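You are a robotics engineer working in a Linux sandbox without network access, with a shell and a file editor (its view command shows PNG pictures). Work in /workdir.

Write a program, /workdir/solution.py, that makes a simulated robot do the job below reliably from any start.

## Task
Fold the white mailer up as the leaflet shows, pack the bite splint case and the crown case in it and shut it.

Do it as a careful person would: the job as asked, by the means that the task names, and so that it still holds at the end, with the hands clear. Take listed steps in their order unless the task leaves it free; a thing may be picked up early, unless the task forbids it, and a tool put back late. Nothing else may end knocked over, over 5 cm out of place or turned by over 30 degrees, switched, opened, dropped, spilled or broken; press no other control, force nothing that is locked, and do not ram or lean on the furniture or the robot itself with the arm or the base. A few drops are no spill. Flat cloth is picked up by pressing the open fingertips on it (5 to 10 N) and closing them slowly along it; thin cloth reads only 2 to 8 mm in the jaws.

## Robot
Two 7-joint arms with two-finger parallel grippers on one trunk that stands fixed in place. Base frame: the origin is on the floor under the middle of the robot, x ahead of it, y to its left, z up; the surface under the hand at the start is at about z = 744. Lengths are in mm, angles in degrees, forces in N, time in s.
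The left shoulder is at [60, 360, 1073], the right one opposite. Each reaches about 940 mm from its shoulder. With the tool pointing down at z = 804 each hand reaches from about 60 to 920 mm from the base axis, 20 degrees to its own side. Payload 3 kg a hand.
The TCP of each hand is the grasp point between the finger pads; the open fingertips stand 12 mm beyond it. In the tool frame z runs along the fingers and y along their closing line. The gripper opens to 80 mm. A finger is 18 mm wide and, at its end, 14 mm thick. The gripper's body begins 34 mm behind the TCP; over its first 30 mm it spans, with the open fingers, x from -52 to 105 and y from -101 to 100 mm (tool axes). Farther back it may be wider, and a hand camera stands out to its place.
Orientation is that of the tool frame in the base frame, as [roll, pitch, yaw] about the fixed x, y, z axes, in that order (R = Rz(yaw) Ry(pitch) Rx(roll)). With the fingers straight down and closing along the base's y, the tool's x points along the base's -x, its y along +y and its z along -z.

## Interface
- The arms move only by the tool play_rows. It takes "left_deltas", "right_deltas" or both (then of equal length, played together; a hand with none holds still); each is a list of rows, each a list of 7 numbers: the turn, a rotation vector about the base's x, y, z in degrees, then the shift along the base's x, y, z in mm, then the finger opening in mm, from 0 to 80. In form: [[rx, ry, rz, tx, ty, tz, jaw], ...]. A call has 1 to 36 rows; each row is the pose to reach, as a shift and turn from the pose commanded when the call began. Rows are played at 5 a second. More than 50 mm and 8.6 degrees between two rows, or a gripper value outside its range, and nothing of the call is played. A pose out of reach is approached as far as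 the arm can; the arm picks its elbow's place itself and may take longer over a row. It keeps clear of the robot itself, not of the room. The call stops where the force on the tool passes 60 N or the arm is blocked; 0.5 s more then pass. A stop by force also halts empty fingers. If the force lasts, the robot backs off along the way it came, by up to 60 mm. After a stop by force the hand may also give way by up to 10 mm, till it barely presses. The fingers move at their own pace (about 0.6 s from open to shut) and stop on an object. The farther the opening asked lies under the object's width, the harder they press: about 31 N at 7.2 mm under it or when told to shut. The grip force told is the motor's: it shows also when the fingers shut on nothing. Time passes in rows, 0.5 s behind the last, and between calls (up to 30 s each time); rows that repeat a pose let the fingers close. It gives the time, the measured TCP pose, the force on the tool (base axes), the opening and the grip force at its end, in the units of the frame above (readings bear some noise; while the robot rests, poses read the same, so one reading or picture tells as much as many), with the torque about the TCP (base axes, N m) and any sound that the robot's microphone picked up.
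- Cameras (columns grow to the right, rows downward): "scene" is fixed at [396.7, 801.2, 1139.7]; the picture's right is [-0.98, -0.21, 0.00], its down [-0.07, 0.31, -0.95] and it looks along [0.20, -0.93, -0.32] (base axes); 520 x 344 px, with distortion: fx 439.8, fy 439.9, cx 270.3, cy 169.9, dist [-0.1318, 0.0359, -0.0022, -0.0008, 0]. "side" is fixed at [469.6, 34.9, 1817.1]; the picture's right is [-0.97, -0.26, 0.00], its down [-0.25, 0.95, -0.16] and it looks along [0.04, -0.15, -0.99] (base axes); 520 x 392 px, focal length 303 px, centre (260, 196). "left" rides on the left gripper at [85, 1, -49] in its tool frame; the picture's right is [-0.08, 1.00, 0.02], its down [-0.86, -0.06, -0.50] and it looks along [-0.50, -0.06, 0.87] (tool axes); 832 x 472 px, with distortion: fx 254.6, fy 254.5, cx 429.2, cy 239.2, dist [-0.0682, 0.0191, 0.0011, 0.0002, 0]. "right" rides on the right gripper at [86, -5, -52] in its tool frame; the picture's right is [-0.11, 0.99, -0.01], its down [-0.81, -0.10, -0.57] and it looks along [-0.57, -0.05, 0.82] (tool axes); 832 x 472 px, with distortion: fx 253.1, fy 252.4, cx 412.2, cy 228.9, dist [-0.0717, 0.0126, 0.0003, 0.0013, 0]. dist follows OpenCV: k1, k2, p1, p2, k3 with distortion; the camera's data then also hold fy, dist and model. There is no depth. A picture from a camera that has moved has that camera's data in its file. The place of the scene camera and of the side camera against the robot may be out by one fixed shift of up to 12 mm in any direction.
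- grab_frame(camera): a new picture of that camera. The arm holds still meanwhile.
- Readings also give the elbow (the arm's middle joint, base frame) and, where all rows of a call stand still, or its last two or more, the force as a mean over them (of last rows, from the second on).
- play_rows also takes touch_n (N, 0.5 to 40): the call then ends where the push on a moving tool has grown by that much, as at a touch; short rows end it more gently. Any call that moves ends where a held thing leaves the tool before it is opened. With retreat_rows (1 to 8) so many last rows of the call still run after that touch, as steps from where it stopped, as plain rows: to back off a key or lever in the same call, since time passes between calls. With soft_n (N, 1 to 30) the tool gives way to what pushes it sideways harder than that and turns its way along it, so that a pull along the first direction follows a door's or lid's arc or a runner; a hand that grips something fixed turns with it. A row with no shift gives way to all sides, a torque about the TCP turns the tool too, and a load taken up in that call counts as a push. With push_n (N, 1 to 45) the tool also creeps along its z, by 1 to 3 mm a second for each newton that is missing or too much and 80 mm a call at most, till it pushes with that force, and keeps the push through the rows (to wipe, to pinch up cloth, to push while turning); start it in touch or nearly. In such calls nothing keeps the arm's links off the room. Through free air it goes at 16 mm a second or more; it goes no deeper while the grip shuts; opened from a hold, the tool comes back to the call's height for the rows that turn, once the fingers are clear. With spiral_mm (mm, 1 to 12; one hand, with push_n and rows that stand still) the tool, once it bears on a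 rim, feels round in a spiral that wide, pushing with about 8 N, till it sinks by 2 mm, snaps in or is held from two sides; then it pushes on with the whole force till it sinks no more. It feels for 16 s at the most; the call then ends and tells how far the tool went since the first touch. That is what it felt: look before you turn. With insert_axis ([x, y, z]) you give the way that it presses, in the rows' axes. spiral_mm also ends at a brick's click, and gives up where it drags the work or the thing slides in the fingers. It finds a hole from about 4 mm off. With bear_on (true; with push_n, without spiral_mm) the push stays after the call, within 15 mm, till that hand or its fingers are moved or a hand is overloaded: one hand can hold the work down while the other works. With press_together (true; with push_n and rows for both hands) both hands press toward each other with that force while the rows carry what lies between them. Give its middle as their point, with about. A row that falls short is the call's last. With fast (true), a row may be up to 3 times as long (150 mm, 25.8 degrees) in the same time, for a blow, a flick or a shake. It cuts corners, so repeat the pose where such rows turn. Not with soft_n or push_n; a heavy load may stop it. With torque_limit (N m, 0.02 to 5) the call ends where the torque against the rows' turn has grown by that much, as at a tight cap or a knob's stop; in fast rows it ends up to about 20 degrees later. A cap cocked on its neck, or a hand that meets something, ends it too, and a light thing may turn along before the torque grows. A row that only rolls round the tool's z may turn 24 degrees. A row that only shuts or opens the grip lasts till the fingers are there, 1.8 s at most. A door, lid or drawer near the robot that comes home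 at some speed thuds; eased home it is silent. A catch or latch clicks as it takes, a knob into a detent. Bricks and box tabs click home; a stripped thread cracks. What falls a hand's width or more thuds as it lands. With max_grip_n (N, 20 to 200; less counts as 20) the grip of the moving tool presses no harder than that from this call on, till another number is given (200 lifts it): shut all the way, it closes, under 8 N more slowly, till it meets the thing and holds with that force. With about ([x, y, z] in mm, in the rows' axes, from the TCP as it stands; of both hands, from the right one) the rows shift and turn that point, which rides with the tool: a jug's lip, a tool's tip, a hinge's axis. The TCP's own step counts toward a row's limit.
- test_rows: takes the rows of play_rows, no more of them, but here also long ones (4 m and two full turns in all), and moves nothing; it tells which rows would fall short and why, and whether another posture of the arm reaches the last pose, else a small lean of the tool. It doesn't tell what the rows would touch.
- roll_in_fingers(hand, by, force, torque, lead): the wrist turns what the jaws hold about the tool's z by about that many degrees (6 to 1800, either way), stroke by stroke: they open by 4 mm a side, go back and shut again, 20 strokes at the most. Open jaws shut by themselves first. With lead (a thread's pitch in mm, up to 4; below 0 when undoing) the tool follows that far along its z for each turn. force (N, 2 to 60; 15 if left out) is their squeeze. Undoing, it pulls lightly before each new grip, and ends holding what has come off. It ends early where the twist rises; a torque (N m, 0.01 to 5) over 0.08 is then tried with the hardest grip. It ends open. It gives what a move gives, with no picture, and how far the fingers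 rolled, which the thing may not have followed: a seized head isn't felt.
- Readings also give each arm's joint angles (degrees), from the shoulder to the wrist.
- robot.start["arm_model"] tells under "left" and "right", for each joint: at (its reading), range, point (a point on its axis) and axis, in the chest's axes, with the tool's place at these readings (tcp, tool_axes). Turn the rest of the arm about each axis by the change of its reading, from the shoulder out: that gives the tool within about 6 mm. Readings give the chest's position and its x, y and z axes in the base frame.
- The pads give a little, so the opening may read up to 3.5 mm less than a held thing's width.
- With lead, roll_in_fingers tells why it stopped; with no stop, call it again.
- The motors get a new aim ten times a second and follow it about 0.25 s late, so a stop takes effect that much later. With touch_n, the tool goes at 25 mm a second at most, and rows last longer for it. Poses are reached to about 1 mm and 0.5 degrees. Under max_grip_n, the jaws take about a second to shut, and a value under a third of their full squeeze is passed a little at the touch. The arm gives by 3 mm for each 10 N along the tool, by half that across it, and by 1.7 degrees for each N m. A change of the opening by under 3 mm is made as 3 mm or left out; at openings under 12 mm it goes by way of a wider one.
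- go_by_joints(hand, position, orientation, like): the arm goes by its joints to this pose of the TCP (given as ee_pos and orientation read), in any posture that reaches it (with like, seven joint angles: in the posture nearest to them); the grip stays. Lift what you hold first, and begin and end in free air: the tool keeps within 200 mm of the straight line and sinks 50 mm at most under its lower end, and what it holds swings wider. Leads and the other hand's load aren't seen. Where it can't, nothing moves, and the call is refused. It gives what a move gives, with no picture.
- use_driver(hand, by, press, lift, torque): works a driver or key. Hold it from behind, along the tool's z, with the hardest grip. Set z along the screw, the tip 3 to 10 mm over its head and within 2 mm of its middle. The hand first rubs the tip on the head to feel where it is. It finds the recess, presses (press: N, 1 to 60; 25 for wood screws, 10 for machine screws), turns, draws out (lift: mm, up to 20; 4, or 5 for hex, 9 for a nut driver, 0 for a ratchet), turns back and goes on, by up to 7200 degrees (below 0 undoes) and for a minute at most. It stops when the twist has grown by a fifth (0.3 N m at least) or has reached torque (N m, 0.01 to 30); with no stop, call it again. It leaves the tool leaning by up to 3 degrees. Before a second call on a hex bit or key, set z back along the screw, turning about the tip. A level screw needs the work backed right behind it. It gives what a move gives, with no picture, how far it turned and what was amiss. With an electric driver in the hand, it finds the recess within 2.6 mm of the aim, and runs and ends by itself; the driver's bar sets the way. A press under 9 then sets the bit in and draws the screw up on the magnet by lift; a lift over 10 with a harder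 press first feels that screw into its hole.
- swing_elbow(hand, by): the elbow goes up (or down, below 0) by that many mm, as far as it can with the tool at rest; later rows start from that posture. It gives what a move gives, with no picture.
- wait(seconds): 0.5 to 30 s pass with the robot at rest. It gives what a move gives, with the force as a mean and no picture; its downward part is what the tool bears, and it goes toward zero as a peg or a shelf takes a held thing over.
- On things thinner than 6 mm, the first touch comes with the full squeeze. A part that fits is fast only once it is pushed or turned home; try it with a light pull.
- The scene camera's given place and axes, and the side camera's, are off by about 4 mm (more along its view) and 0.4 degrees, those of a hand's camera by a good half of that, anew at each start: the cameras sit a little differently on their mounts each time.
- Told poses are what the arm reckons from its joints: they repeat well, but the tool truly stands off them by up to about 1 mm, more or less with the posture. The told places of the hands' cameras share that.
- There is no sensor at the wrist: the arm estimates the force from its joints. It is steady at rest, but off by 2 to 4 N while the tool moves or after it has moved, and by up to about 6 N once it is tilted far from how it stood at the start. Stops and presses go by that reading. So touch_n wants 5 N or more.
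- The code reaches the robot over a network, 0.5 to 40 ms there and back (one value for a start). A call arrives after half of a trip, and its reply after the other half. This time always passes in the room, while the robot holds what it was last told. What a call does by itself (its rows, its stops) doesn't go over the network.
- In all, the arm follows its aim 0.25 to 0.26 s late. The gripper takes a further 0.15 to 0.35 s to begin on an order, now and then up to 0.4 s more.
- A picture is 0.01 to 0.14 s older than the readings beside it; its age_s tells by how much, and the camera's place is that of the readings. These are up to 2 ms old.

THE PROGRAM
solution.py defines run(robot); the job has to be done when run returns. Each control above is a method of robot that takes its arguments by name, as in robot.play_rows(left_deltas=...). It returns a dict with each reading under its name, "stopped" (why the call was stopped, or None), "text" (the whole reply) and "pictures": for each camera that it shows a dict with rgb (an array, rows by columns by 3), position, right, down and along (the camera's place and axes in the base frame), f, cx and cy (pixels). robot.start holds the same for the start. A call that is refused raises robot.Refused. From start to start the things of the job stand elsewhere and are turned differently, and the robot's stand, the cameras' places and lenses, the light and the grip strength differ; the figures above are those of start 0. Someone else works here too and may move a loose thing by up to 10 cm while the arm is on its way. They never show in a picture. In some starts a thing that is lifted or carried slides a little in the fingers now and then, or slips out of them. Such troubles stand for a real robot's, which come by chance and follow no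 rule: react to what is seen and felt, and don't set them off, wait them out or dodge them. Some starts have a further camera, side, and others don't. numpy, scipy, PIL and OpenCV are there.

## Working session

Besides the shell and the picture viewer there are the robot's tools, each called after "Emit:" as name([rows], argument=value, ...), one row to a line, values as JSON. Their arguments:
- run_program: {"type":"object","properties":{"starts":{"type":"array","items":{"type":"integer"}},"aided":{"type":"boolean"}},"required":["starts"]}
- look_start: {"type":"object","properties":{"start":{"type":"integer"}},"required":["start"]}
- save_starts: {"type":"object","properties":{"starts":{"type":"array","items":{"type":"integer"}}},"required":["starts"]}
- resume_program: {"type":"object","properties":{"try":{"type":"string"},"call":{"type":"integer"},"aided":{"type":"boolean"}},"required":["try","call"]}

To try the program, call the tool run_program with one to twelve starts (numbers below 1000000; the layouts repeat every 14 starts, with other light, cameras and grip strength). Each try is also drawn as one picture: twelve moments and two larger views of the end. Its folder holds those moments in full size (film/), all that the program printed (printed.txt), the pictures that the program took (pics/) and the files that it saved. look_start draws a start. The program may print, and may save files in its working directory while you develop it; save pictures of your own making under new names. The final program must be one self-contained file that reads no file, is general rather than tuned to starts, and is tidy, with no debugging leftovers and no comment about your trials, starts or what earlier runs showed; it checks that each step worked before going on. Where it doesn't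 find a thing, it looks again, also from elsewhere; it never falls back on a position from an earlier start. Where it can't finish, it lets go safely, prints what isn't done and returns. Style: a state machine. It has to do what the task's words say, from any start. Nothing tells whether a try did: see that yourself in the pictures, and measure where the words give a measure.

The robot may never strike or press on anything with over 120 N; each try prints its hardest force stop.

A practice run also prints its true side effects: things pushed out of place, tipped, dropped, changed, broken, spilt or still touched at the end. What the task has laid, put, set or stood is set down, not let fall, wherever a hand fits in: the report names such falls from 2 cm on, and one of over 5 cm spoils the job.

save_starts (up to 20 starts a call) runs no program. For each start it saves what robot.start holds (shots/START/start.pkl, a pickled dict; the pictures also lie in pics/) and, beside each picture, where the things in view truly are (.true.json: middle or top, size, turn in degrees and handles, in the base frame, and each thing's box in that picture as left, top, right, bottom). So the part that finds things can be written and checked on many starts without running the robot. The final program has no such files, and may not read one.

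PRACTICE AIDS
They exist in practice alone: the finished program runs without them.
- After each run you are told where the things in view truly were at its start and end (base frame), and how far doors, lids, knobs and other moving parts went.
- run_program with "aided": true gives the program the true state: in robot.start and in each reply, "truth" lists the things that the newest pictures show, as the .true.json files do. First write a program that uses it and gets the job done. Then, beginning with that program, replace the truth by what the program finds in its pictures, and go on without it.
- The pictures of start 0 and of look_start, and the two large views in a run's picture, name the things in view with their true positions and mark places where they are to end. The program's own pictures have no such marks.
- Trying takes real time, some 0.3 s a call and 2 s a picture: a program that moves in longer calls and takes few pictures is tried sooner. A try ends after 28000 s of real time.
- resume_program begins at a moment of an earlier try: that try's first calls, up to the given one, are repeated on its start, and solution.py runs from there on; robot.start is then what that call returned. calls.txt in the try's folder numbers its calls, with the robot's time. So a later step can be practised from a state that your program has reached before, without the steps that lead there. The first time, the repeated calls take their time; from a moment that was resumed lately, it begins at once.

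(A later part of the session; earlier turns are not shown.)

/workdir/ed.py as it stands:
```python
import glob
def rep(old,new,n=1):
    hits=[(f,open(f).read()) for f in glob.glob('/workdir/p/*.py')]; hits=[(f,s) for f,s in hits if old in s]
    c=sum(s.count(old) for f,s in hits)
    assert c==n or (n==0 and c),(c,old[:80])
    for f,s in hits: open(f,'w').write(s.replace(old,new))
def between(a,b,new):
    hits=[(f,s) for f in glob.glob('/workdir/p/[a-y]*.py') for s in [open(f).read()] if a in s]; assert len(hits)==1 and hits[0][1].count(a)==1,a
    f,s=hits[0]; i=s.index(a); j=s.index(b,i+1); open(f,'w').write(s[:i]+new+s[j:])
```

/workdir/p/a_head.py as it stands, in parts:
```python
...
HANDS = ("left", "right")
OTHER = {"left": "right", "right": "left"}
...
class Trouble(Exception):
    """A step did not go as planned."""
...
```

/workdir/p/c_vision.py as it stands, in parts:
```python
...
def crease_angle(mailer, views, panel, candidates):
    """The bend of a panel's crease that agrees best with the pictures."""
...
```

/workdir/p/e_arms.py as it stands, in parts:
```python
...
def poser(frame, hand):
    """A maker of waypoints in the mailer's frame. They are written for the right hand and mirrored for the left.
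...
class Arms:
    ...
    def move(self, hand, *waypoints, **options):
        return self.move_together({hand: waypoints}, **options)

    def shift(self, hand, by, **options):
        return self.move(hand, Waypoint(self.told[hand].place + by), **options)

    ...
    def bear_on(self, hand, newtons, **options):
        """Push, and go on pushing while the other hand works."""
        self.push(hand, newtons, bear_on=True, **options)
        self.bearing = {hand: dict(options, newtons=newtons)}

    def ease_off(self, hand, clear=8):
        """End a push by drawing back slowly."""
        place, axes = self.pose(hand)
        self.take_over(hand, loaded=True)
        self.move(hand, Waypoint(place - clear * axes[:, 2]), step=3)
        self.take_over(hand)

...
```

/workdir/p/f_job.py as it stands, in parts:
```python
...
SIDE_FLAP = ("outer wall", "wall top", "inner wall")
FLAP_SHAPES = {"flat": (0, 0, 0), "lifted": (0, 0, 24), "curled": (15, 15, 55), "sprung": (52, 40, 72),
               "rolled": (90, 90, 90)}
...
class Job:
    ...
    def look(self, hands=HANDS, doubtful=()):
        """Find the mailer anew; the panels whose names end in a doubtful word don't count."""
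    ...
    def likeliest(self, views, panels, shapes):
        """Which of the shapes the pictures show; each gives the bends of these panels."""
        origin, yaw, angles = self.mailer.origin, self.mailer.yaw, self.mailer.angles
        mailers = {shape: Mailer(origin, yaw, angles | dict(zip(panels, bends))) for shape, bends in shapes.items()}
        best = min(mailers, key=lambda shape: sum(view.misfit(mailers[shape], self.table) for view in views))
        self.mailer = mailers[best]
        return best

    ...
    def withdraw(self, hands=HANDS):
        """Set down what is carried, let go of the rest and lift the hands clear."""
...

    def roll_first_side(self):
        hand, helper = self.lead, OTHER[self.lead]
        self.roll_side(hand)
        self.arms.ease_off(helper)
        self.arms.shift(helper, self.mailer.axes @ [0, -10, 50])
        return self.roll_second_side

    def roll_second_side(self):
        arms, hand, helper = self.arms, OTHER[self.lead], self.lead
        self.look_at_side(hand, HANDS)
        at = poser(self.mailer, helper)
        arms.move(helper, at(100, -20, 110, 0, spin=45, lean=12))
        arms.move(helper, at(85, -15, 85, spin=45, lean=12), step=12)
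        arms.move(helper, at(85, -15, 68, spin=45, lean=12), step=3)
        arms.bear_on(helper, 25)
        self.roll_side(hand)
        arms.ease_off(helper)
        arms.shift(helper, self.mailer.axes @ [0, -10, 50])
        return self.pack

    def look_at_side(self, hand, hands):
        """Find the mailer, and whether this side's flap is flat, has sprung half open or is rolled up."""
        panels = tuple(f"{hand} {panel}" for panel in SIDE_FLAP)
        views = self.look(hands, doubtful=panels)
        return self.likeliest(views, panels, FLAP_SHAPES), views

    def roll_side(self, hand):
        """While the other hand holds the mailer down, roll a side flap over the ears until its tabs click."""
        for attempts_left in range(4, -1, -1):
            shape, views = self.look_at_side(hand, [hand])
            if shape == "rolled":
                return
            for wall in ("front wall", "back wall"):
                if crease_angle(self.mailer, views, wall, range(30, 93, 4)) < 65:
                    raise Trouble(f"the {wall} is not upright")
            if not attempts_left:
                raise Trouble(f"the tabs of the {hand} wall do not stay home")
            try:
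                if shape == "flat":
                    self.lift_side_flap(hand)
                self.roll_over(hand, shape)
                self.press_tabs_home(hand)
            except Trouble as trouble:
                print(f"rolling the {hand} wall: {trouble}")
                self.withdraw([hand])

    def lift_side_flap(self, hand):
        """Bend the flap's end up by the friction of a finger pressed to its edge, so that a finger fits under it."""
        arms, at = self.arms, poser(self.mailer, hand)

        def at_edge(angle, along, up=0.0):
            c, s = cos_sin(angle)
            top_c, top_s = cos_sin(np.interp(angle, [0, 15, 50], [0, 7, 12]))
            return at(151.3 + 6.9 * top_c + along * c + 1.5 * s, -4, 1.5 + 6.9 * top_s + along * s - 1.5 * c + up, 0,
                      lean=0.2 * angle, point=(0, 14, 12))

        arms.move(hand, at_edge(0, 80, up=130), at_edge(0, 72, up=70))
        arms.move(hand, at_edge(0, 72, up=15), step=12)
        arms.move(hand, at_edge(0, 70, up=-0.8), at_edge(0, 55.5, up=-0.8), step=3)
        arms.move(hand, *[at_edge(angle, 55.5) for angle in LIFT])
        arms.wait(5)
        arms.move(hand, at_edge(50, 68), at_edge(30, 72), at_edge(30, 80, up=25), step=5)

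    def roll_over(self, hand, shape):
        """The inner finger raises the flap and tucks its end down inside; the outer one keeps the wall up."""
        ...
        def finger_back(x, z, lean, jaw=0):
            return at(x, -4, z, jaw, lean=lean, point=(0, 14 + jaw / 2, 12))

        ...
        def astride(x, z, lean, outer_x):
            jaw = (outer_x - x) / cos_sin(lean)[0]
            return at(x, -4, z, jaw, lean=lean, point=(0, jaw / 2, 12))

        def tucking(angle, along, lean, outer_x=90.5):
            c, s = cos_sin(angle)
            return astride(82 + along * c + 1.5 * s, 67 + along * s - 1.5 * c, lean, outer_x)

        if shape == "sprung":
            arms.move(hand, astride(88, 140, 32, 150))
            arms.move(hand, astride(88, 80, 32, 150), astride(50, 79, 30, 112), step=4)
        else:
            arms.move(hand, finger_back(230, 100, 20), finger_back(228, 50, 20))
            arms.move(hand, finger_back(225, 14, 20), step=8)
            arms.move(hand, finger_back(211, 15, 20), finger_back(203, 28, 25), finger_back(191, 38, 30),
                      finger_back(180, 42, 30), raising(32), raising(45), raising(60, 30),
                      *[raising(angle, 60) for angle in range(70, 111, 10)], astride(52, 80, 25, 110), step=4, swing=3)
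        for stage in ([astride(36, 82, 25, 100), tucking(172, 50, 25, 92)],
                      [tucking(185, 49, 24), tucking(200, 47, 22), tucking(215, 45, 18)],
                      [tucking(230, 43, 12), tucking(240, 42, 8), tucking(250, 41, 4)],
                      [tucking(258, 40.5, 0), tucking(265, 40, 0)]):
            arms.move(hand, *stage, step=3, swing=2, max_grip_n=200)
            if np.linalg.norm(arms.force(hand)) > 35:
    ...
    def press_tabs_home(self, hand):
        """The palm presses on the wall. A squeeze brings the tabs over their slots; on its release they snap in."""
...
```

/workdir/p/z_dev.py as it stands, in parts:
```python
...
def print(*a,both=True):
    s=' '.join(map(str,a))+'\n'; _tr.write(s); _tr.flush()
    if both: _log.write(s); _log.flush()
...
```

```bash
cd /workdir && ./mk stop=crease_wings; awk '{k=$4; sub("play_rows","p",k); sub("grab_frame","G",k); sub("wait","W",k); sub("go_by_joints","J",k); if (NR%20==0) printf "[%d]",$1; printf "%s",k}' runs/084_start106/calls.txt; echo; awk '{k=$4; sub("play_rows","p",k); sub("grab_frame","G",k); sub("wait","W",k); sub("go_by_joints","J",k); if (NR%20==0) printf "[%d]",$1; printf "%s",k}' runs/084_start100/calls.txt; echo; grep -H "passed its limit" runs/0[6-8]*/trace.txt | grep -E "at (112|92|88|79|72) N" | cut -c1-110
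```

```text
pGGpGGppGpGpGpppppp[20]pppGGpGGpGGppppppppG[40]GpGGpGGppppppppGGpGG[60]pJWpppppJWppppppGGpG[80]GpGGpJWGGppppppWpppp[100]WpppGGppppppWpppWppp[120]JWGGppppppWpppWpppJW[140]GGppppppWpppWpppJWJW[160]GGpJWGGpppppppWpWppp[180]JWGpppWppWppppppJWJW[200]GGpGGpppppppWpWpppGp[220]ppWpWpppJWGpppWppWpp[240]pGpppppppGppppWppppp[260]pppppppppppppppppppp[280]JWGpppGGpppppGppppWp[300]pppppppppppppppppppp[320]ppppGpppGGppGpGpppGG[340]pGGpppGpGpGppppppppp[360]pJWGGppGpGpppGGpGGpp[380]ppppppppppppGGppGpGp[400]ppppGpGpGppppppppppJ[420]WGGppGpGpppGGppppppp[440]ppWppppppppJWGGppppp[460]ppppWppppppppGGpGGpp[480]pppppppWppppJWppppGG[500]pppppGppppppppWppppp[520]pJWWpGGpGG
pGGpGGppGpGpGpppppp[20]pppGGpGGpGGppppppppG[40]GpGGppppppJWppppppGG[60]pGGpGGpJWGGppppppWpp[80]pWpppJWGGppppppWpppW[100]pppJWGGppppppWpppWpp[120]pJWGGppppppWpppWpppJ[140]WGGpGGpppppppWpWpppJ[160]WGpppWppWppppppJWGGp[180]GGpppppppWpWpppGpppW[200]ppWpppGpppppppJWGppp[220]pWpppppppppppppppppp[240]pppppppGpppJWGGppppp[260]GppppWpppppppppppppp[280]pppppppppppppGpppGGp[300]pGpGpppppGpGpGpppppp[320]pppppppppGGppGpGpppp[340]ppppppGGppGpGpppppGp[360]GpGppppppppppGGppGpG[380]ppppppppppppppppGGpp[400]GpGpppppGpGpGppppppp[420]pppGGppGpGpppGGppppp[440]ppppWppppppppGGppppp[460]ppppWppppppppGGpGGpp[480]pppppppWppppJWppppGG[500]pppppGppppppppWppppp[520]pWpGGpGG
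runs/062_start3/trace.txt:  NOTE 244 press_tabs_home:1174 stopped in row 3 (right hand): the force on the tool
runs/065_start43/trace.txt:  NOTE 52 drag:899 stopped in row 8 (left hand): the force on the tool passed its l
runs/065_start43/trace.txt:  NOTE 53 drag:899 stopped in row 3 (left hand): the force on the tool passed its l
runs/065_start43/trace.txt:  NOTE 54 drag:899 stopped in row 3 (left hand): the force on the tool passed its l
runs/065_start43/trace.txt:arrange: stopped in row 3 (left hand): the force on the tool passed its limit at 72
runs/065_start46/trace.txt:  NOTE 254 press_tabs_home:1186 stopped in row 2 (left hand): the force on the tool
runs/071_start50/trace.txt:  NOTE 269 run:731 stopped in row 1 (right hand): the force on the tool passed its 
```

Emit:
run_program(starts=[106,100], aided=true)

```text
start 106: the program ran to its end; ended at 908 s after 431 calls; force stops 1, the hardest at 60 N; side effects: none; picture: runs/085_start106/film.png
truly, at the start (base frame, mm): white mailer middle [643.0, -117.0, 741.0], turned 159.0 degrees; bite splint case middle [570.0, 128.0, 749.0], turned 145.0 degrees; white mailer inside top [642.0, -121.0, 742.0], turned 159.0 degrees; crown case middle [468.0, -472.0, 748.0], turned -74.0 degrees; white mailer right front ear middle [572.0, 3.0, 741.0], turned to -0.0 degrees (shut 90.0, open 0.0); white mailer front wall middle [675.0, -35.0, 741.0], turned to 0.0 degrees (shut 90.0, open 0.0); white mailer right lid wing middle [487.0, -244.0, 741.0], turned to 0.0 degrees (shut 90.0, open 0.0); white mailer tuck flap middle [551.0, -357.0, 741.0], turned to -0.0 degrees (shut 90.0, open 0.0); white mailer lid middle [581.0, -280.0, 741.0], turned to -0.0 degrees (shut 90.0, open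 0.0); white mailer right back ear middle [510.0, -158.0, 741.0], turned to 0.0 degrees (shut 90.0, open 0.0); white mailer right outer wall middle [531.0, -74.0, 741.0], turned to -0.0 degrees (shut 90.0, open 0.0); white mailer right wall top middle [499.0, -61.0, 741.0], turned to -0.0 degrees (shut 90.0, open 0.0); white mailer right inner wall middle [467.0, -49.0, 741.0], turned to -0.0 degrees (shut 90.0, open 0.0); white mailer back wall middle [612.0, -199.0, 741.0], turned to -0.0 degrees (shut 90.0, open 0.0); white mailer left front ear middle [777.0, -76.0, 741.0], turned to -0.0 degrees (shut 90.0, open 0.0); white mailer left lid wing middle [674.0, -316.0, 741.0], turned to 0.0 degrees (shut 90.0, open 0.0)
truly, at the end (base frame, mm): white mailer middle [554.0, -62.0, 741.0], turned -90.0 degrees; bite splint case middle [555.0, -32.0, 752.0], turned 179.0 degrees; white mailer inside top [558.0, -62.0, 742.0], turned -90.0 degrees; crown case middle [550.0, -86.0, 751.0], turned -90.0 degrees; white mailer left lid wing middle [613.0, 38.0, 859.0], turned to 0.2 degrees (shut 90.0, open 0.0); white mailer right lid wing middle [612.0, -162.0, 859.0], turned to -0.4 degrees (shut 90.0, open 0.0); white mailer left wall top middle [555.0, 24.0, 804.0], turned to 89.3 degrees (shut 90.0, open 0.0); white mailer right wall top middle [553.0, -147.0, 804.0], turned to 90.0 degrees (shut 90.0, open 0.0); white mailer left outer wall middle [555.0, 27.0, 773.0], turned to 89.6 degrees (shut 90.0, open 0.0); white mailer right outer wall middle [553.0, -150.0, 773.0], turned to 89.6 degrees (shut 90.0, open 0.0); white mailer left front ear middle [523.0, 24.0, 771.0], turned to 89.5 degrees (shut 90.0, open 0.0); white mailer right front ear middle [522.0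, -147.0, 771.0], turned to 89.5 degrees (shut 90.0, open 0.0); white mailer left inner wall middle [555.0, 20.0, 773.0], turned to 90.0 degrees (shut 90.0, open 0.0); white mailer right inner wall middle [554.0, -143.0, 773.0], turned to 89.4 degrees (shut 90.0, open 0.0); white mailer left back ear middle [586.0, 23.0, 771.0], turned to 89.5 degrees (shut 90.0, open 0.0); white mailer tuck flap middle [614.0, -62.0, 941.0], turned to -0.0 degrees (shut 90.0, open 0.0)
truly, parts that move: white mailer right front ear turns from 90 (shut) to 0 (open) degrees: -0 at the start, -0 to 156.9 on the way, 89.5 at the end; white mailer front wall turns from 90 (shut) to 0 (open) degrees: 0 at the start, 0 to 92.3 on the way, 89.4 at the end; white mailer right lid wing turns from 90 (shut) to 0 (open) degrees: 0 at the start, -0.4 to 0.1 on the way, -0.4 at the end; white mailer tuck flap turns from 90 (shut) to 0 (open) degrees: -0 at the start, -0 to -0 on the way, -0 at the end; white mailer lid turns from 90 (shut) to 0 (open) degrees: -0 at the start, -1.3 to 0.1 on the way, -0.6 at the end; white mailer right back ear turns from 90 (shut) to 0 (open) degrees: 0 at the start, 0 to 157.6 on the way, 89.5 at the end; white mailer right outer wall turns from 90 (shut) to 0 (open) degrees: -0 at the start, -0 to 90.5 on the way, 89.6 at the end; white mailer right wall top turns from 90 (shut) to 0 (open) degrees: -0 at the start, -0 to 91.1 on the way, 90 at the end

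start 100: the program ran to its end; ended at 805 s after 378 calls; force stops 0; side effects: none; picture: runs/085_start100/film.png
truly, at the start (base frame, mm): white mailer middle [590.0, -103.0, 739.0], turned -119.0 degrees; bite splint case middle [600.0, -359.0, 747.0], turned 145.0 degrees; white mailer inside top [594.0, -105.0, 740.0], turned -119.0 degrees; crown case middle [640.0, 294.0, 746.0], turned 180.0 degrees; white mailer right inner wall middle [497.0, -268.0, 739.0], turned to 0.0 degrees (shut 90.0, open 0.0); white mailer right wall top middle [514.0, -238.0, 739.0], turned to 0.0 degrees (shut 90.0, open 0.0); white mailer right outer wall middle [531.0, -207.0, 739.0], turned to -0.0 degrees (shut 90.0, open 0.0); white mailer left inner wall middle [683.0, 62.0, 739.0], turned to 0.0 degrees (shut 90.0, open 0.0); white mailer right front ear middle [461.0, -156.0, 739.0], turned to -0.0 degrees (shut 90.0, open 0.0); white mailer right back ear middle [611.0, -241.0, 739.0], turned to 0.0 degrees (shut 90.0, open 0.0); white mailer left wall top middle [666.0, 32.0, 739.0], turned to 0.0 degrees (shut 90.0, open 0.0); white mailer left front ear middle [569.0, 35.0, 739.0], turned to -0.0 degrees (shut 90.0, open 0.0); white mailer left outer wall middle [649.0, 2.0, 739.0], turned to -0.0 degrees (shut 90.0, open 0.0); white mailer right lid wing middle [693.0, -276.0, 739.0], turned to 0.0 degrees (shut 90.0, open 0.0); white mailer front wall middle [514.0, -60.0, 739.0], turned to 0.0 degrees (shut 90.0, open 0.0); white mailer back wall middle [667.0, -146.0, 739.0], turned to -0.0 degrees (shut 90.0, open 0.0)
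truly, at the end (base frame, mm): white mailer middle [563.0, 7.0, 739.0], turned -85.0 degrees; bite splint case middle [564.0, -30.0, 750.0], turned -176.0 degrees; white mailer inside top [567.0, 7.0, 740.0], turned -85.0 degrees; crown case middle [558.0, 31.0, 749.0], turned -175.0 degrees; white mailer left lid wing middle [614.0, 111.0, 857.0], turned to -0.6 degrees (shut 90.0, open 0.0); white mailer right lid wing middle [630.0, -88.0, 857.0], turned to 0.1 degrees (shut 90.0, open 0.0); white mailer right wall top middle [570.0, -78.0, 802.0], turned to 89.0 degrees (shut 90.0, open 0.0); white mailer left wall top middle [556.0, 92.0, 802.0], turned to 91.2 degrees (shut 90.0, open 0.0); white mailer left outer wall middle [556.0, 95.0, 770.0], turned to 89.6 degrees (shut 90.0, open 0.0); white mailer right outer wall middle [571.0, -81.0, 770.0], turned to 89.6 degrees (shut 90.0, open 0.0); white mailer right front ear middle [539.0, -81.0, 769.0], turned to 89.5 degrees (shut 90.0, open 0.0); white mailer left front ear middle [525.0, 89.0, 769.0], turned to 89.5 degrees (shut 90.0, open 0.0); white mailer right inner wall middle [570.0, -74.0, 771.0], turned to 90.4 degrees (shut 90.0, open 0.0); white mailer left inner wall middle [557.0, 88.0, 770.0], turned to 88.2 degrees (shut 90.0, open 0.0); white mailer left back ear middle [588.0, 94.0, 769.0], turned to 89.5 degrees (shut 90.0, open 0.0); white mailer right back ear middle [602.0, -75.0, 769.0], turned to 89.5 degrees (shut 90.0, open 0.0)
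truly, parts that move: white mailer right inner wall turns from 90 (shut) to 0 (open) degrees: 0 at the start, 0 to 137.5 on the way, 90.4 at the end; white mailer right wall top turns from 90 (shut) to 0 (open) degrees: 0 at the start, -0.4 to 90 on the way, 89 at the end; white mailer right outer wall turns from 90 (shut) to 0 (open) degrees: -0 at the start, -0.1 to 90.5 on the way, 89.6 at the end; white mailer left inner wall turns from 90 (shut) to 0 (open) degrees: 0 at the start, 0 to 137.8 on the way, 88.2 at the end; white mailer right front ear turns from 90 (shut) to 0 (open) degrees: -0 at the start, -0 to 157.3 on the way, 89.5 at the end; white mailer right back ear turns from 90 (shut) to 0 (open) degrees: 0 at the start, 0 to 157.5 on the way, 89.5 at the end; white mailer left wall top turns from 90 (shut) to 0 (open) degrees: 0 at the start, 0 to 92.2 on the way, 91.2 at the end; white mailer left front ear turns from 90 (shut) to 0 (open) degrees: -0 at the start, -0 to 158.7 on the way, 89.5 at the end
```

```bash
cd /workdir && grep -H "passed its limit" runs/085*/trace.txt | cut -c1-150
```

```text
runs/085_start106/trace.txt:  NOTE 315 press_tabs_home:1227 stopped in row 2 (right hand): the force on the tool passed its limit at 60 N (the reading
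```

```bash
cd /workdir && f(){ awk -v a=$2 -v b=$3 '{d=$2-t; t=$2; if($1>=a&&$1<=b) printf "%d:%.1f ",$1,d}' runs/$1/calls.txt; echo; }; f 084_start106 254 281; f 084_start106 300 326; echo; f 084_start100 222 248; f 084_start100 267 294; echo; ./ts 310 320 085_start106; grep -H -B1 -A2 -E "press_tabs.*limit at (92|79|68) N" runs/0[6-8]*/trace.txt | sed -E 's/ e[0-9-]+,[0-9]+ j[0-9-]+,[0-9-]+//g; s/trace.txt.//; s/\(the readings.*//' | cut -c6-190
```

```text
254:5.5 255:3.3 256:1.5 257:1.5 258:7.9 259:4.5 260:2.6 261:3.5 262:2.9 263:1.3 264:4.8 265:2.2 266:1.3 267:2.9 268:2.9 269:2.9 270:2.9 271:3.4 272:2.9 273:3.3 274:1.3 275:1.8 276:3.5 277:1.9 278:4.6 279:2.5 280:1.2 281:1.1 
300:1.3 301:1.5 302:8.0 303:3.9 304:2.1 305:3.2 306:2.7 307:1.9 308:4.7 309:1.5 310:1.3 311:2.9 312:2.9 313:3.0 314:2.9 315:0.9 316:1.6 317:2.9 318:0.9 319:1.7 320:3.5 321:1.9 322:4.7 323:2.5 324:0.0 325:2.1 326:0.9 

222:3.4 223:1.3 224:1.5 225:7.9 226:3.9 227:2.7 228:2.7 229:1.9 230:1.9 231:4.7 232:1.1 233:1.3 234:2.9 235:2.9 236:2.9 237:2.9 238:3.2 239:2.9 240:3.3 241:1.3 242:1.6 243:3.5 244:1.9 245:4.8 246:2.5 247:0.0 248:2.4 
267:1.5 268:1.5 269:2.1 270:1.5 271:7.7 272:2.5 273:2.2 274:3.4 275:2.2 276:1.1 277:4.7 278:1.1 279:1.1 280:2.9 281:3.0 282:2.9 283:2.9 284:3.3 285:2.9 286:3.4 287:1.3 288:1.6 289:3.5 290:1.9 291:4.7 292:2.6 293:0.0 294:2.0 

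310 press_tabs_home:1221 |l -84.6,-4.0,25.4 F 5,2,-1 w11.3 |r 83.4,-14.2,65.7 F 2,-5,24 w0.0 | Lt=55 Li=123 @-0.4,1.6,-0.2 y0.5
311 press_tabs_home:1227 |l -84.4,-3.8,23.0 F 3,-1,8 w11.0 |r 83.4,-14.1,65.7 F 2,-4,24 w0.0 | Lt=58 Li=120 @-0.4,1.6,-0.2 y0.5
312 press_tabs_home:1227 |l -83.9,-3.6,21.6 F -4,-10,30 w11.4 |r 83.5,-14.0,65.7 F 4,-4,25 w0.0 | Lt=70 Li=108 @-0.4,1.6,-0.2 y0.5
313 press_tabs_home:1227 |l -84.0,-3.5,21.6 F -3,-11,36 w11.4 |r 83.5,-14.0,65.7 F 4,-3,25 w0.0 | Lt=70 Li=107 @-0.4,1.6,-0.2 y0.5
314 press_tabs_home:1227 |l -84.1,-3.5,21.7 F 0,-5,17 w11.2 |r 83.4,-14.0,65.7 F 5,-4,26 w0.0 | Lt=70 Li=108 @-0.4,1.6,-0.2 y0.5
NOTE 315 press_tabs_home:1227 stopped in row 2 (right hand): the force on the tool passed its limit at 60 N
315 press_tabs_home:1227 |l -85.6,-3.6,21.7 F -1,-4,11 w9.2 | Lt=79 Li=101 @-0.4,1.6,-0.2 y0.5
316 press_tabs_home:1227 |r 82.1,-13.5,65.6 F 3,-8,26 w0.0 | Lt=78 Li=102 @-1.4,1.5,-0.2 y0.5
317 press_tabs_home:1227 |l -85.4,-3.6,21.7 F -6,-8,15 w9.2 |r 82.2,-13.5,65.6 F 2,-6,25 w0.0 | Lt=78 Li=103 @-0.4,1.6,-0.2 y0.5
318 press_tabs_home:1227 |l -85.3,-3.5,21.7 F -9,-13,29 w9.2 |r 82.2,-13.3,65.6 F 2,-5,24 w0.0 | Lt=78 Li=103 @-0.4,1.6,-0.2 y0.5
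NOTE 319 press_tabs_home:1227 heard: click, click
319 press_tabs_home:1227 |l -83.2,-2.8,19.5 F -7,-12,29 w15.2 |r 82.2,-13.2,65.6 F 2,-5,24 w0.0 |  @-0.4,1.6,-0.2 y0.5
320 press_tabs_home:1228 |l -84.6,-3.2,19.4 F 1,2,5 w15.2 |r 82.2,-13.3,65.6 F 2,-7,25 w0.0 |  @-0.4,1.6,-0.2 y0.5
060_start12/  NOTE 291 press_tabs_home:1177 heard: click, click
060_start12/  NOTE 291 press_tabs_home:1177 stopped in row 2 (right hand): the force on the tool passed its limit at 68 N 
060_start12/  291 press_tabs_home:1177 |r 82.7,-0.3,19.2 F -0,2,3 w19.2 | B=87 LFe=94 LBe=98 Rt=92 Ri=87 @-0.8,1.2,-0.5 y-0.1
060_start12/  292 press_tabs_home:1177 |l -133.6,6.1,3.2 F -1,-11,35 w0.0 | B=87 LFe=95 LBe=100 Rt=92 Ri=87 @-0.8,2.2,-0.5 y-0.1

060_start13/  NOTE 273 press_tabs_home:1177 heard: click, click
060_start13/  NOTE 273 press_tabs_home:1177 stopped in row 2 (right hand): the force on the tool passed its limit at 68 N 
060_start13/  273 press_tabs_home:1177 |r 81.9,-0.0,19.6 F 0,0,1 w15.1 | B=88 LFe=94 LBe=98 @-0.9,2.0,-0.5 y-0.4
060_start13/  274 press_tabs_home:1177 |l -133.5,6.2,3.0 F -0,-8,35 w0.0 | B=88 LFe=96 LBe=98 @-0.9,3.0,-0.5 y-0.4

062_start3/  243 roll_over:1163 |l -81.0,-3.4,29.2 F 6,-0,4 w14.5 |r 137.8,2.8,5.3 F -0,-2,35 w0.0 | RFe=96 RBe=96 Lt=74 Li=98 @2.4,2.9,0.5 y-0.2
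062_start3/  NOTE 244 press_tabs_home:1174 stopped in row 3 (right hand): the force on the tool passed its limit at 79 N 
062_start3/  244 press_tabs_home:1174 |l -85.7,-2.1,29.3 F 1,0,4 w9.0 | F=82 B=82 RFe=97 RBe=95 Lt=70 Li=110 @-0.6,3.9,0.5 y-0.2
062_start3/  245 press_tabs_home:1174 |r 132.6,8.1,4.6 F -0,-7,34 w0.0 | F=83 B=82 RFe=100 RBe=98 Lt=70 Li=110 @0.4,4.9,0.5 y0.8

065_start46/  NOTE 254 press_tabs_home:1186 heard: click, click
065_start46/  NOTE 254 press_tabs_home:1186 stopped in row 2 (left hand): the force on the tool passed its limit at 92 N 
065_start46/  254 press_tabs_home:1186 |l -81.7,-0.4,19.7 F 2,-1,6 w15.1 | RFe=94 RBe=98 Lt=93 Li=86 @1.5,2.6,-0.8 y-0.3
065_start46/  255 press_tabs_home:1186 |r 132.5,4.8,2.7 F 5,-9,35 w0.0 | RFe=96 RBe=100 Lt=93 Li=86 @1.5,2.6,-0.8 y-0.3
```

```bash
cd /workdir && cat > probe0.py <<'E'
import numpy as np
def show(tag,r):
    T={t['name'][13:]:t.get('now') for t in r.get('truth',[])}
    print(tag,r.get('stopped'),r.get('heard'),*[f"|{h[0]} {r[h+'_ee_pos']} F{r[h+'_contact_force']} w{r[h+'_width']} g{r[h+'_finger_force']} {[T.get(h+' '+p) for p in ('outer wall','wall top','inner wall')]}" for h in ('left','right')])
E
cat probe0.py > solution.py; cat >> solution.py <<'E'
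def run(robot):
    show('start',robot.start)
E
```

```text
(no output)
```

Emit:
resume_program(try="084_start106", call=315, aided=true)

```text
start 106: the program ran to its end; ended at 741 s after 0 calls; force stops 1, the hardest at 122 N; side effects: mailer right roll is still touched; mailer left side is still touched; mailer left inner is still touched; picture: runs/086_start106/film.png
truly, at the start (base frame, mm): white mailer middle [643.0, -117.0, 741.0], turned 159.0 degrees; bite splint case middle [570.0, 128.0, 749.0], turned 145.0 degrees; white mailer inside top [642.0, -121.0, 742.0], turned 159.0 degrees; crown case middle [468.0, -472.0, 748.0], turned -74.0 degrees; white mailer right front ear middle [572.0, 3.0, 741.0], turned to -0.0 degrees (shut 90.0, open 0.0); white mailer front wall middle [675.0, -35.0, 741.0], turned to 0.0 degrees (shut 90.0, open 0.0); white mailer right lid wing middle [487.0, -244.0, 741.0], turned to 0.0 degrees (shut 90.0, open 0.0); white mailer tuck flap middle [551.0, -357.0, 741.0], turned to -0.0 degrees (shut 90.0, open 0.0); white mailer lid middle [581.0, -280.0, 741.0], turned to -0.0 degrees (shut 90.0, open 0.0); white mailer right back ear middle [510.0, -158.0, 741.0], turned to 0.0 degrees (shut 90.0, open 0.0); white mailer right outer wall middle [531.0, -74.0, 741.0], turned to -0.0 degrees (shut 90.0, open 0.0); white mailer right wall top middle [499.0, -61.0, 741.0], turned to -0.0 degrees (shut 90.0, open 0.0); white mailer right inner wall middle [467.0, -49.0, 741.0], turned to -0.0 degrees (shut 90.0, open 0.0); white mailer back wall middle [612.0, -199.0, 741.0], turned to -0.0 degrees (shut 90.0, open 0.0); white mailer left front ear middle [777.0, -76.0, 741.0], turned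 to -0.0 degrees (shut 90.0, open 0.0); white mailer left lid wing middle [674.0, -316.0, 741.0], turned to 0.0 degrees (shut 90.0, open 0.0)
truly, at the end (base frame, mm): white mailer middle [552.0, -60.0, 741.0], turned -89.0 degrees; bite splint case middle [797.0, 157.0, 749.0], turned 145.0 degrees; white mailer inside top [556.0, -60.0, 742.0], turned -89.0 degrees; crown case middle [468.0, -472.0, 748.0], turned -74.0 degrees; white mailer left outer wall middle [551.0, 28.0, 773.0], turned to 90.0 degrees (shut 90.0, open 0.0); white mailer left inner wall middle [551.0, 22.0, 774.0], turned to 99.1 degrees (shut 90.0, open 0.0); white mailer right wall top middle [554.0, -145.0, 804.0], turned to 93.0 degrees (shut 90.0, open 0.0); white mailer left front ear middle [519.0, 24.0, 771.0], turned to 89.6 degrees (shut 90.0, open 0.0); white mailer left wall top middle [551.0, 25.0, 804.0], turned to 81.3 degrees (shut 90.0, open 0.0); white mailer left back ear middle [583.0, 25.0, 772.0], turned to 89.6 degrees (shut 90.0, open 0.0); white mailer right outer wall middle [554.0, -149.0, 773.0], turned to 89.6 degrees (shut 90.0, open 0.0); white mailer right inner wall middle [554.0, -142.0, 773.0], turned to 86.4 degrees (shut 90.0, open 0.0); white mailer right front ear middle [522.0, -146.0, 771.0], turned to 89.5 degrees (shut 90.0, open 0.0); white mailer right back ear middle [586.0, -145.0, 772.0], turned to 89.5 degrees (shut 90.0, open 0.0); white mailer right lid wing middle [615.0, -159.0, 859.0], turned to 0.3 degrees (shut 90.0, open 0.0); white mailer front wall middle [495.0, -61.0, 772.0], turned to 89.3 degrees (shut 90.0, open 0.0)
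truly, parts that move: white mailer right front ear turns from 90 (shut) to 0 (open) degrees: -0 at the start, -0 to 157 on the way, 89.5 at the end; white mailer front wall turns from 90 (shut) to 0 (open) degrees: 0 at the start, 0 to 92.4 on the way, 89.3 at the end; white mailer right lid wing turns from 90 (shut) to 0 (open) degrees: 0 at the start, 0 to 0.3 on the way, 0.3 at the end; white mailer tuck flap turns from 90 (shut) to 0 (open) degrees: -0 at the start, -0 to -0 on the way, -0 at the end; white mailer lid turns from 90 (shut) to 0 (open) degrees: -0 at the start, -1.3 to 0.1 on the way, -0.3 at the end; white mailer right back ear turns from 90 (shut) to 0 (open) degrees: 0 at the start, 0 to 156.6 on the way, 89.5 at the end; white mailer right outer wall turns from 90 (shut) to 0 (open) degrees: -0 at the start, -0 to 90.5 on the way, 89.6 at the end; white mailer right wall top turns from 90 (shut) to 0 (open) degrees: -0 at the start, -0 to 97.1 on the way, 93 at the end
start stopped in row 1 (right hand): the force on the tool passed its limit at 122 N (the readings are from after the stop); the commanded pose is now the measured one click, click |l [545.3, 24.5, 772.5] F[0.6, 1.4, 0.0] w9.2 g64.2 [90.0, 81.3, 99.1] |r [537.7, -147.0, 817.6] F[-1.0, -1.5, 6.3] w0.0 g47.6 [89.6, 93.0, 86.4]
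```

```bash
cd /workdir && cat > /tmp/e.py <<'E'
from ed import *
between('    def roll_first_side(self):','    def lift_side_flap(self, hand):','''    def roll_first_side(self):
        """While the other hand holds the walls upright, roll a side flap over the ears until its tabs click."""
        hand, helper = self.lead, OTHER[self.lead]
        for attempts_left in range(4, -1, -1):
            shape, views = self.look_at_side(hand, [hand])
            if shape == "rolled":
                break
            for wall in ("front wall", "back wall"):
                if crease_angle(self.mailer, views, wall, range(30, 93, 4)) < 65:
                    raise Trouble(f"the {wall} is not upright")
            if not attempts_left:
                raise Trouble(f"the tabs of the {hand} wall do not stay home")
            try:
                self.roll_over(hand, shape)
                self.press_tabs_home(hand)
            except Trouble as trouble:
                print(f"rolling the {hand} wall: {trouble}")
                self.withdraw([hand])
        self.arms.ease_off(helper)
        self.arms.shift(helper, self.mailer.axes @ [0, -10, 50])
        return self.roll_second_side

    def roll_second_side(self):
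        """Roll the other flap. The hand that holds the box lets go before the tabs snap in, as that jolts it."""
        arms, hand, helper = self.arms, OTHER[self.lead], self.lead
        shape, _ = self.look_at_side(hand, HANDS)
        if shape == "rolled":
            return self.pack
        at = poser(self.mailer, helper)
        arms.move(helper, at(100, -20, 110, 0, spin=45, lean=12))
        arms.move(helper, at(85, -15, 85, spin=45, lean=12), step=12)
        arms.move(helper, at(85, -15, 68, spin=45, lean=12), step=3)
        arms.bear_on(helper, 25)
        self.look_at_side(hand, [hand])
        self.roll_over(hand, shape)
        arms.ease_off(helper)
        self.press_tabs_home(hand)
        arms.shift(helper, self.mailer.axes @ [0, -10, 50])
        return self.roll_second_side

    def look_at_side(self, hand, hands):
        """Find the mailer, and whether this side's flap is flat, has sprung half open or is rolled up."""
        panels = tuple(f"{hand} {panel}" for panel in SIDE_FLAP)
        views = self.look(hands, doubtful=panels)
        return self.likeliest(views, panels, FLAP_SHAPES), views

''')
rep('''        if shape == "sprung":
            arms.move(hand, astride(88, 140, 32, 150))''','''        if shape == "flat":
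            self.lift_side_flap(hand)
        if shape == "sprung":
            arms.move(hand, astride(88, 140, 32, 150))''')
rep('finger_back(203, 28, 25), finger_back(191, 38, 30),','finger_back(206, 28, 29), finger_back(196, 38, 30),')
E
python /tmp/e.py && grep -n "roll_side" p/*.py; ./mk; cat tabs.py | head -30
```

```text
import glob,re,sys,os
for r in sorted(sum((glob.glob('runs/'+a) for a in sys.argv[1:]),[])):
    out=[];cur=None;seen=0
    for l in open(r+'/trace.txt'):
        if 'press_tabs_home' not in l:
            if cur: out.append(cur)
            cur=None; seen=0; continue
        if cur is None: cur=''
        if seen: continue
        if 'click' in l: cur+=' CLICK'; seen=1; continue
        if 'NOTE' in l: continue
        m=[m for m in re.finditer(r'\|([lr]) (\S+),(\S+),(\S+) F (\S+),(\S+),(\S+) w(\S+)',l) if 15<float(m[4])<35]
        if not m: continue
        m=m[0]; H=m[1].upper(); g=lambda k:int((re.search(H+k+r'=(\d+)',l) or [0,90])[1])
        if not cur: cur=H
        cur+=f" {m[7]}/{float(m[8]):.0f}:{g('t')}{g('t')+g('i')-180:+d}"
    for c in out[:3]: print(os.path.basename(r)[:3],r.split('start')[1],c[:400])
```

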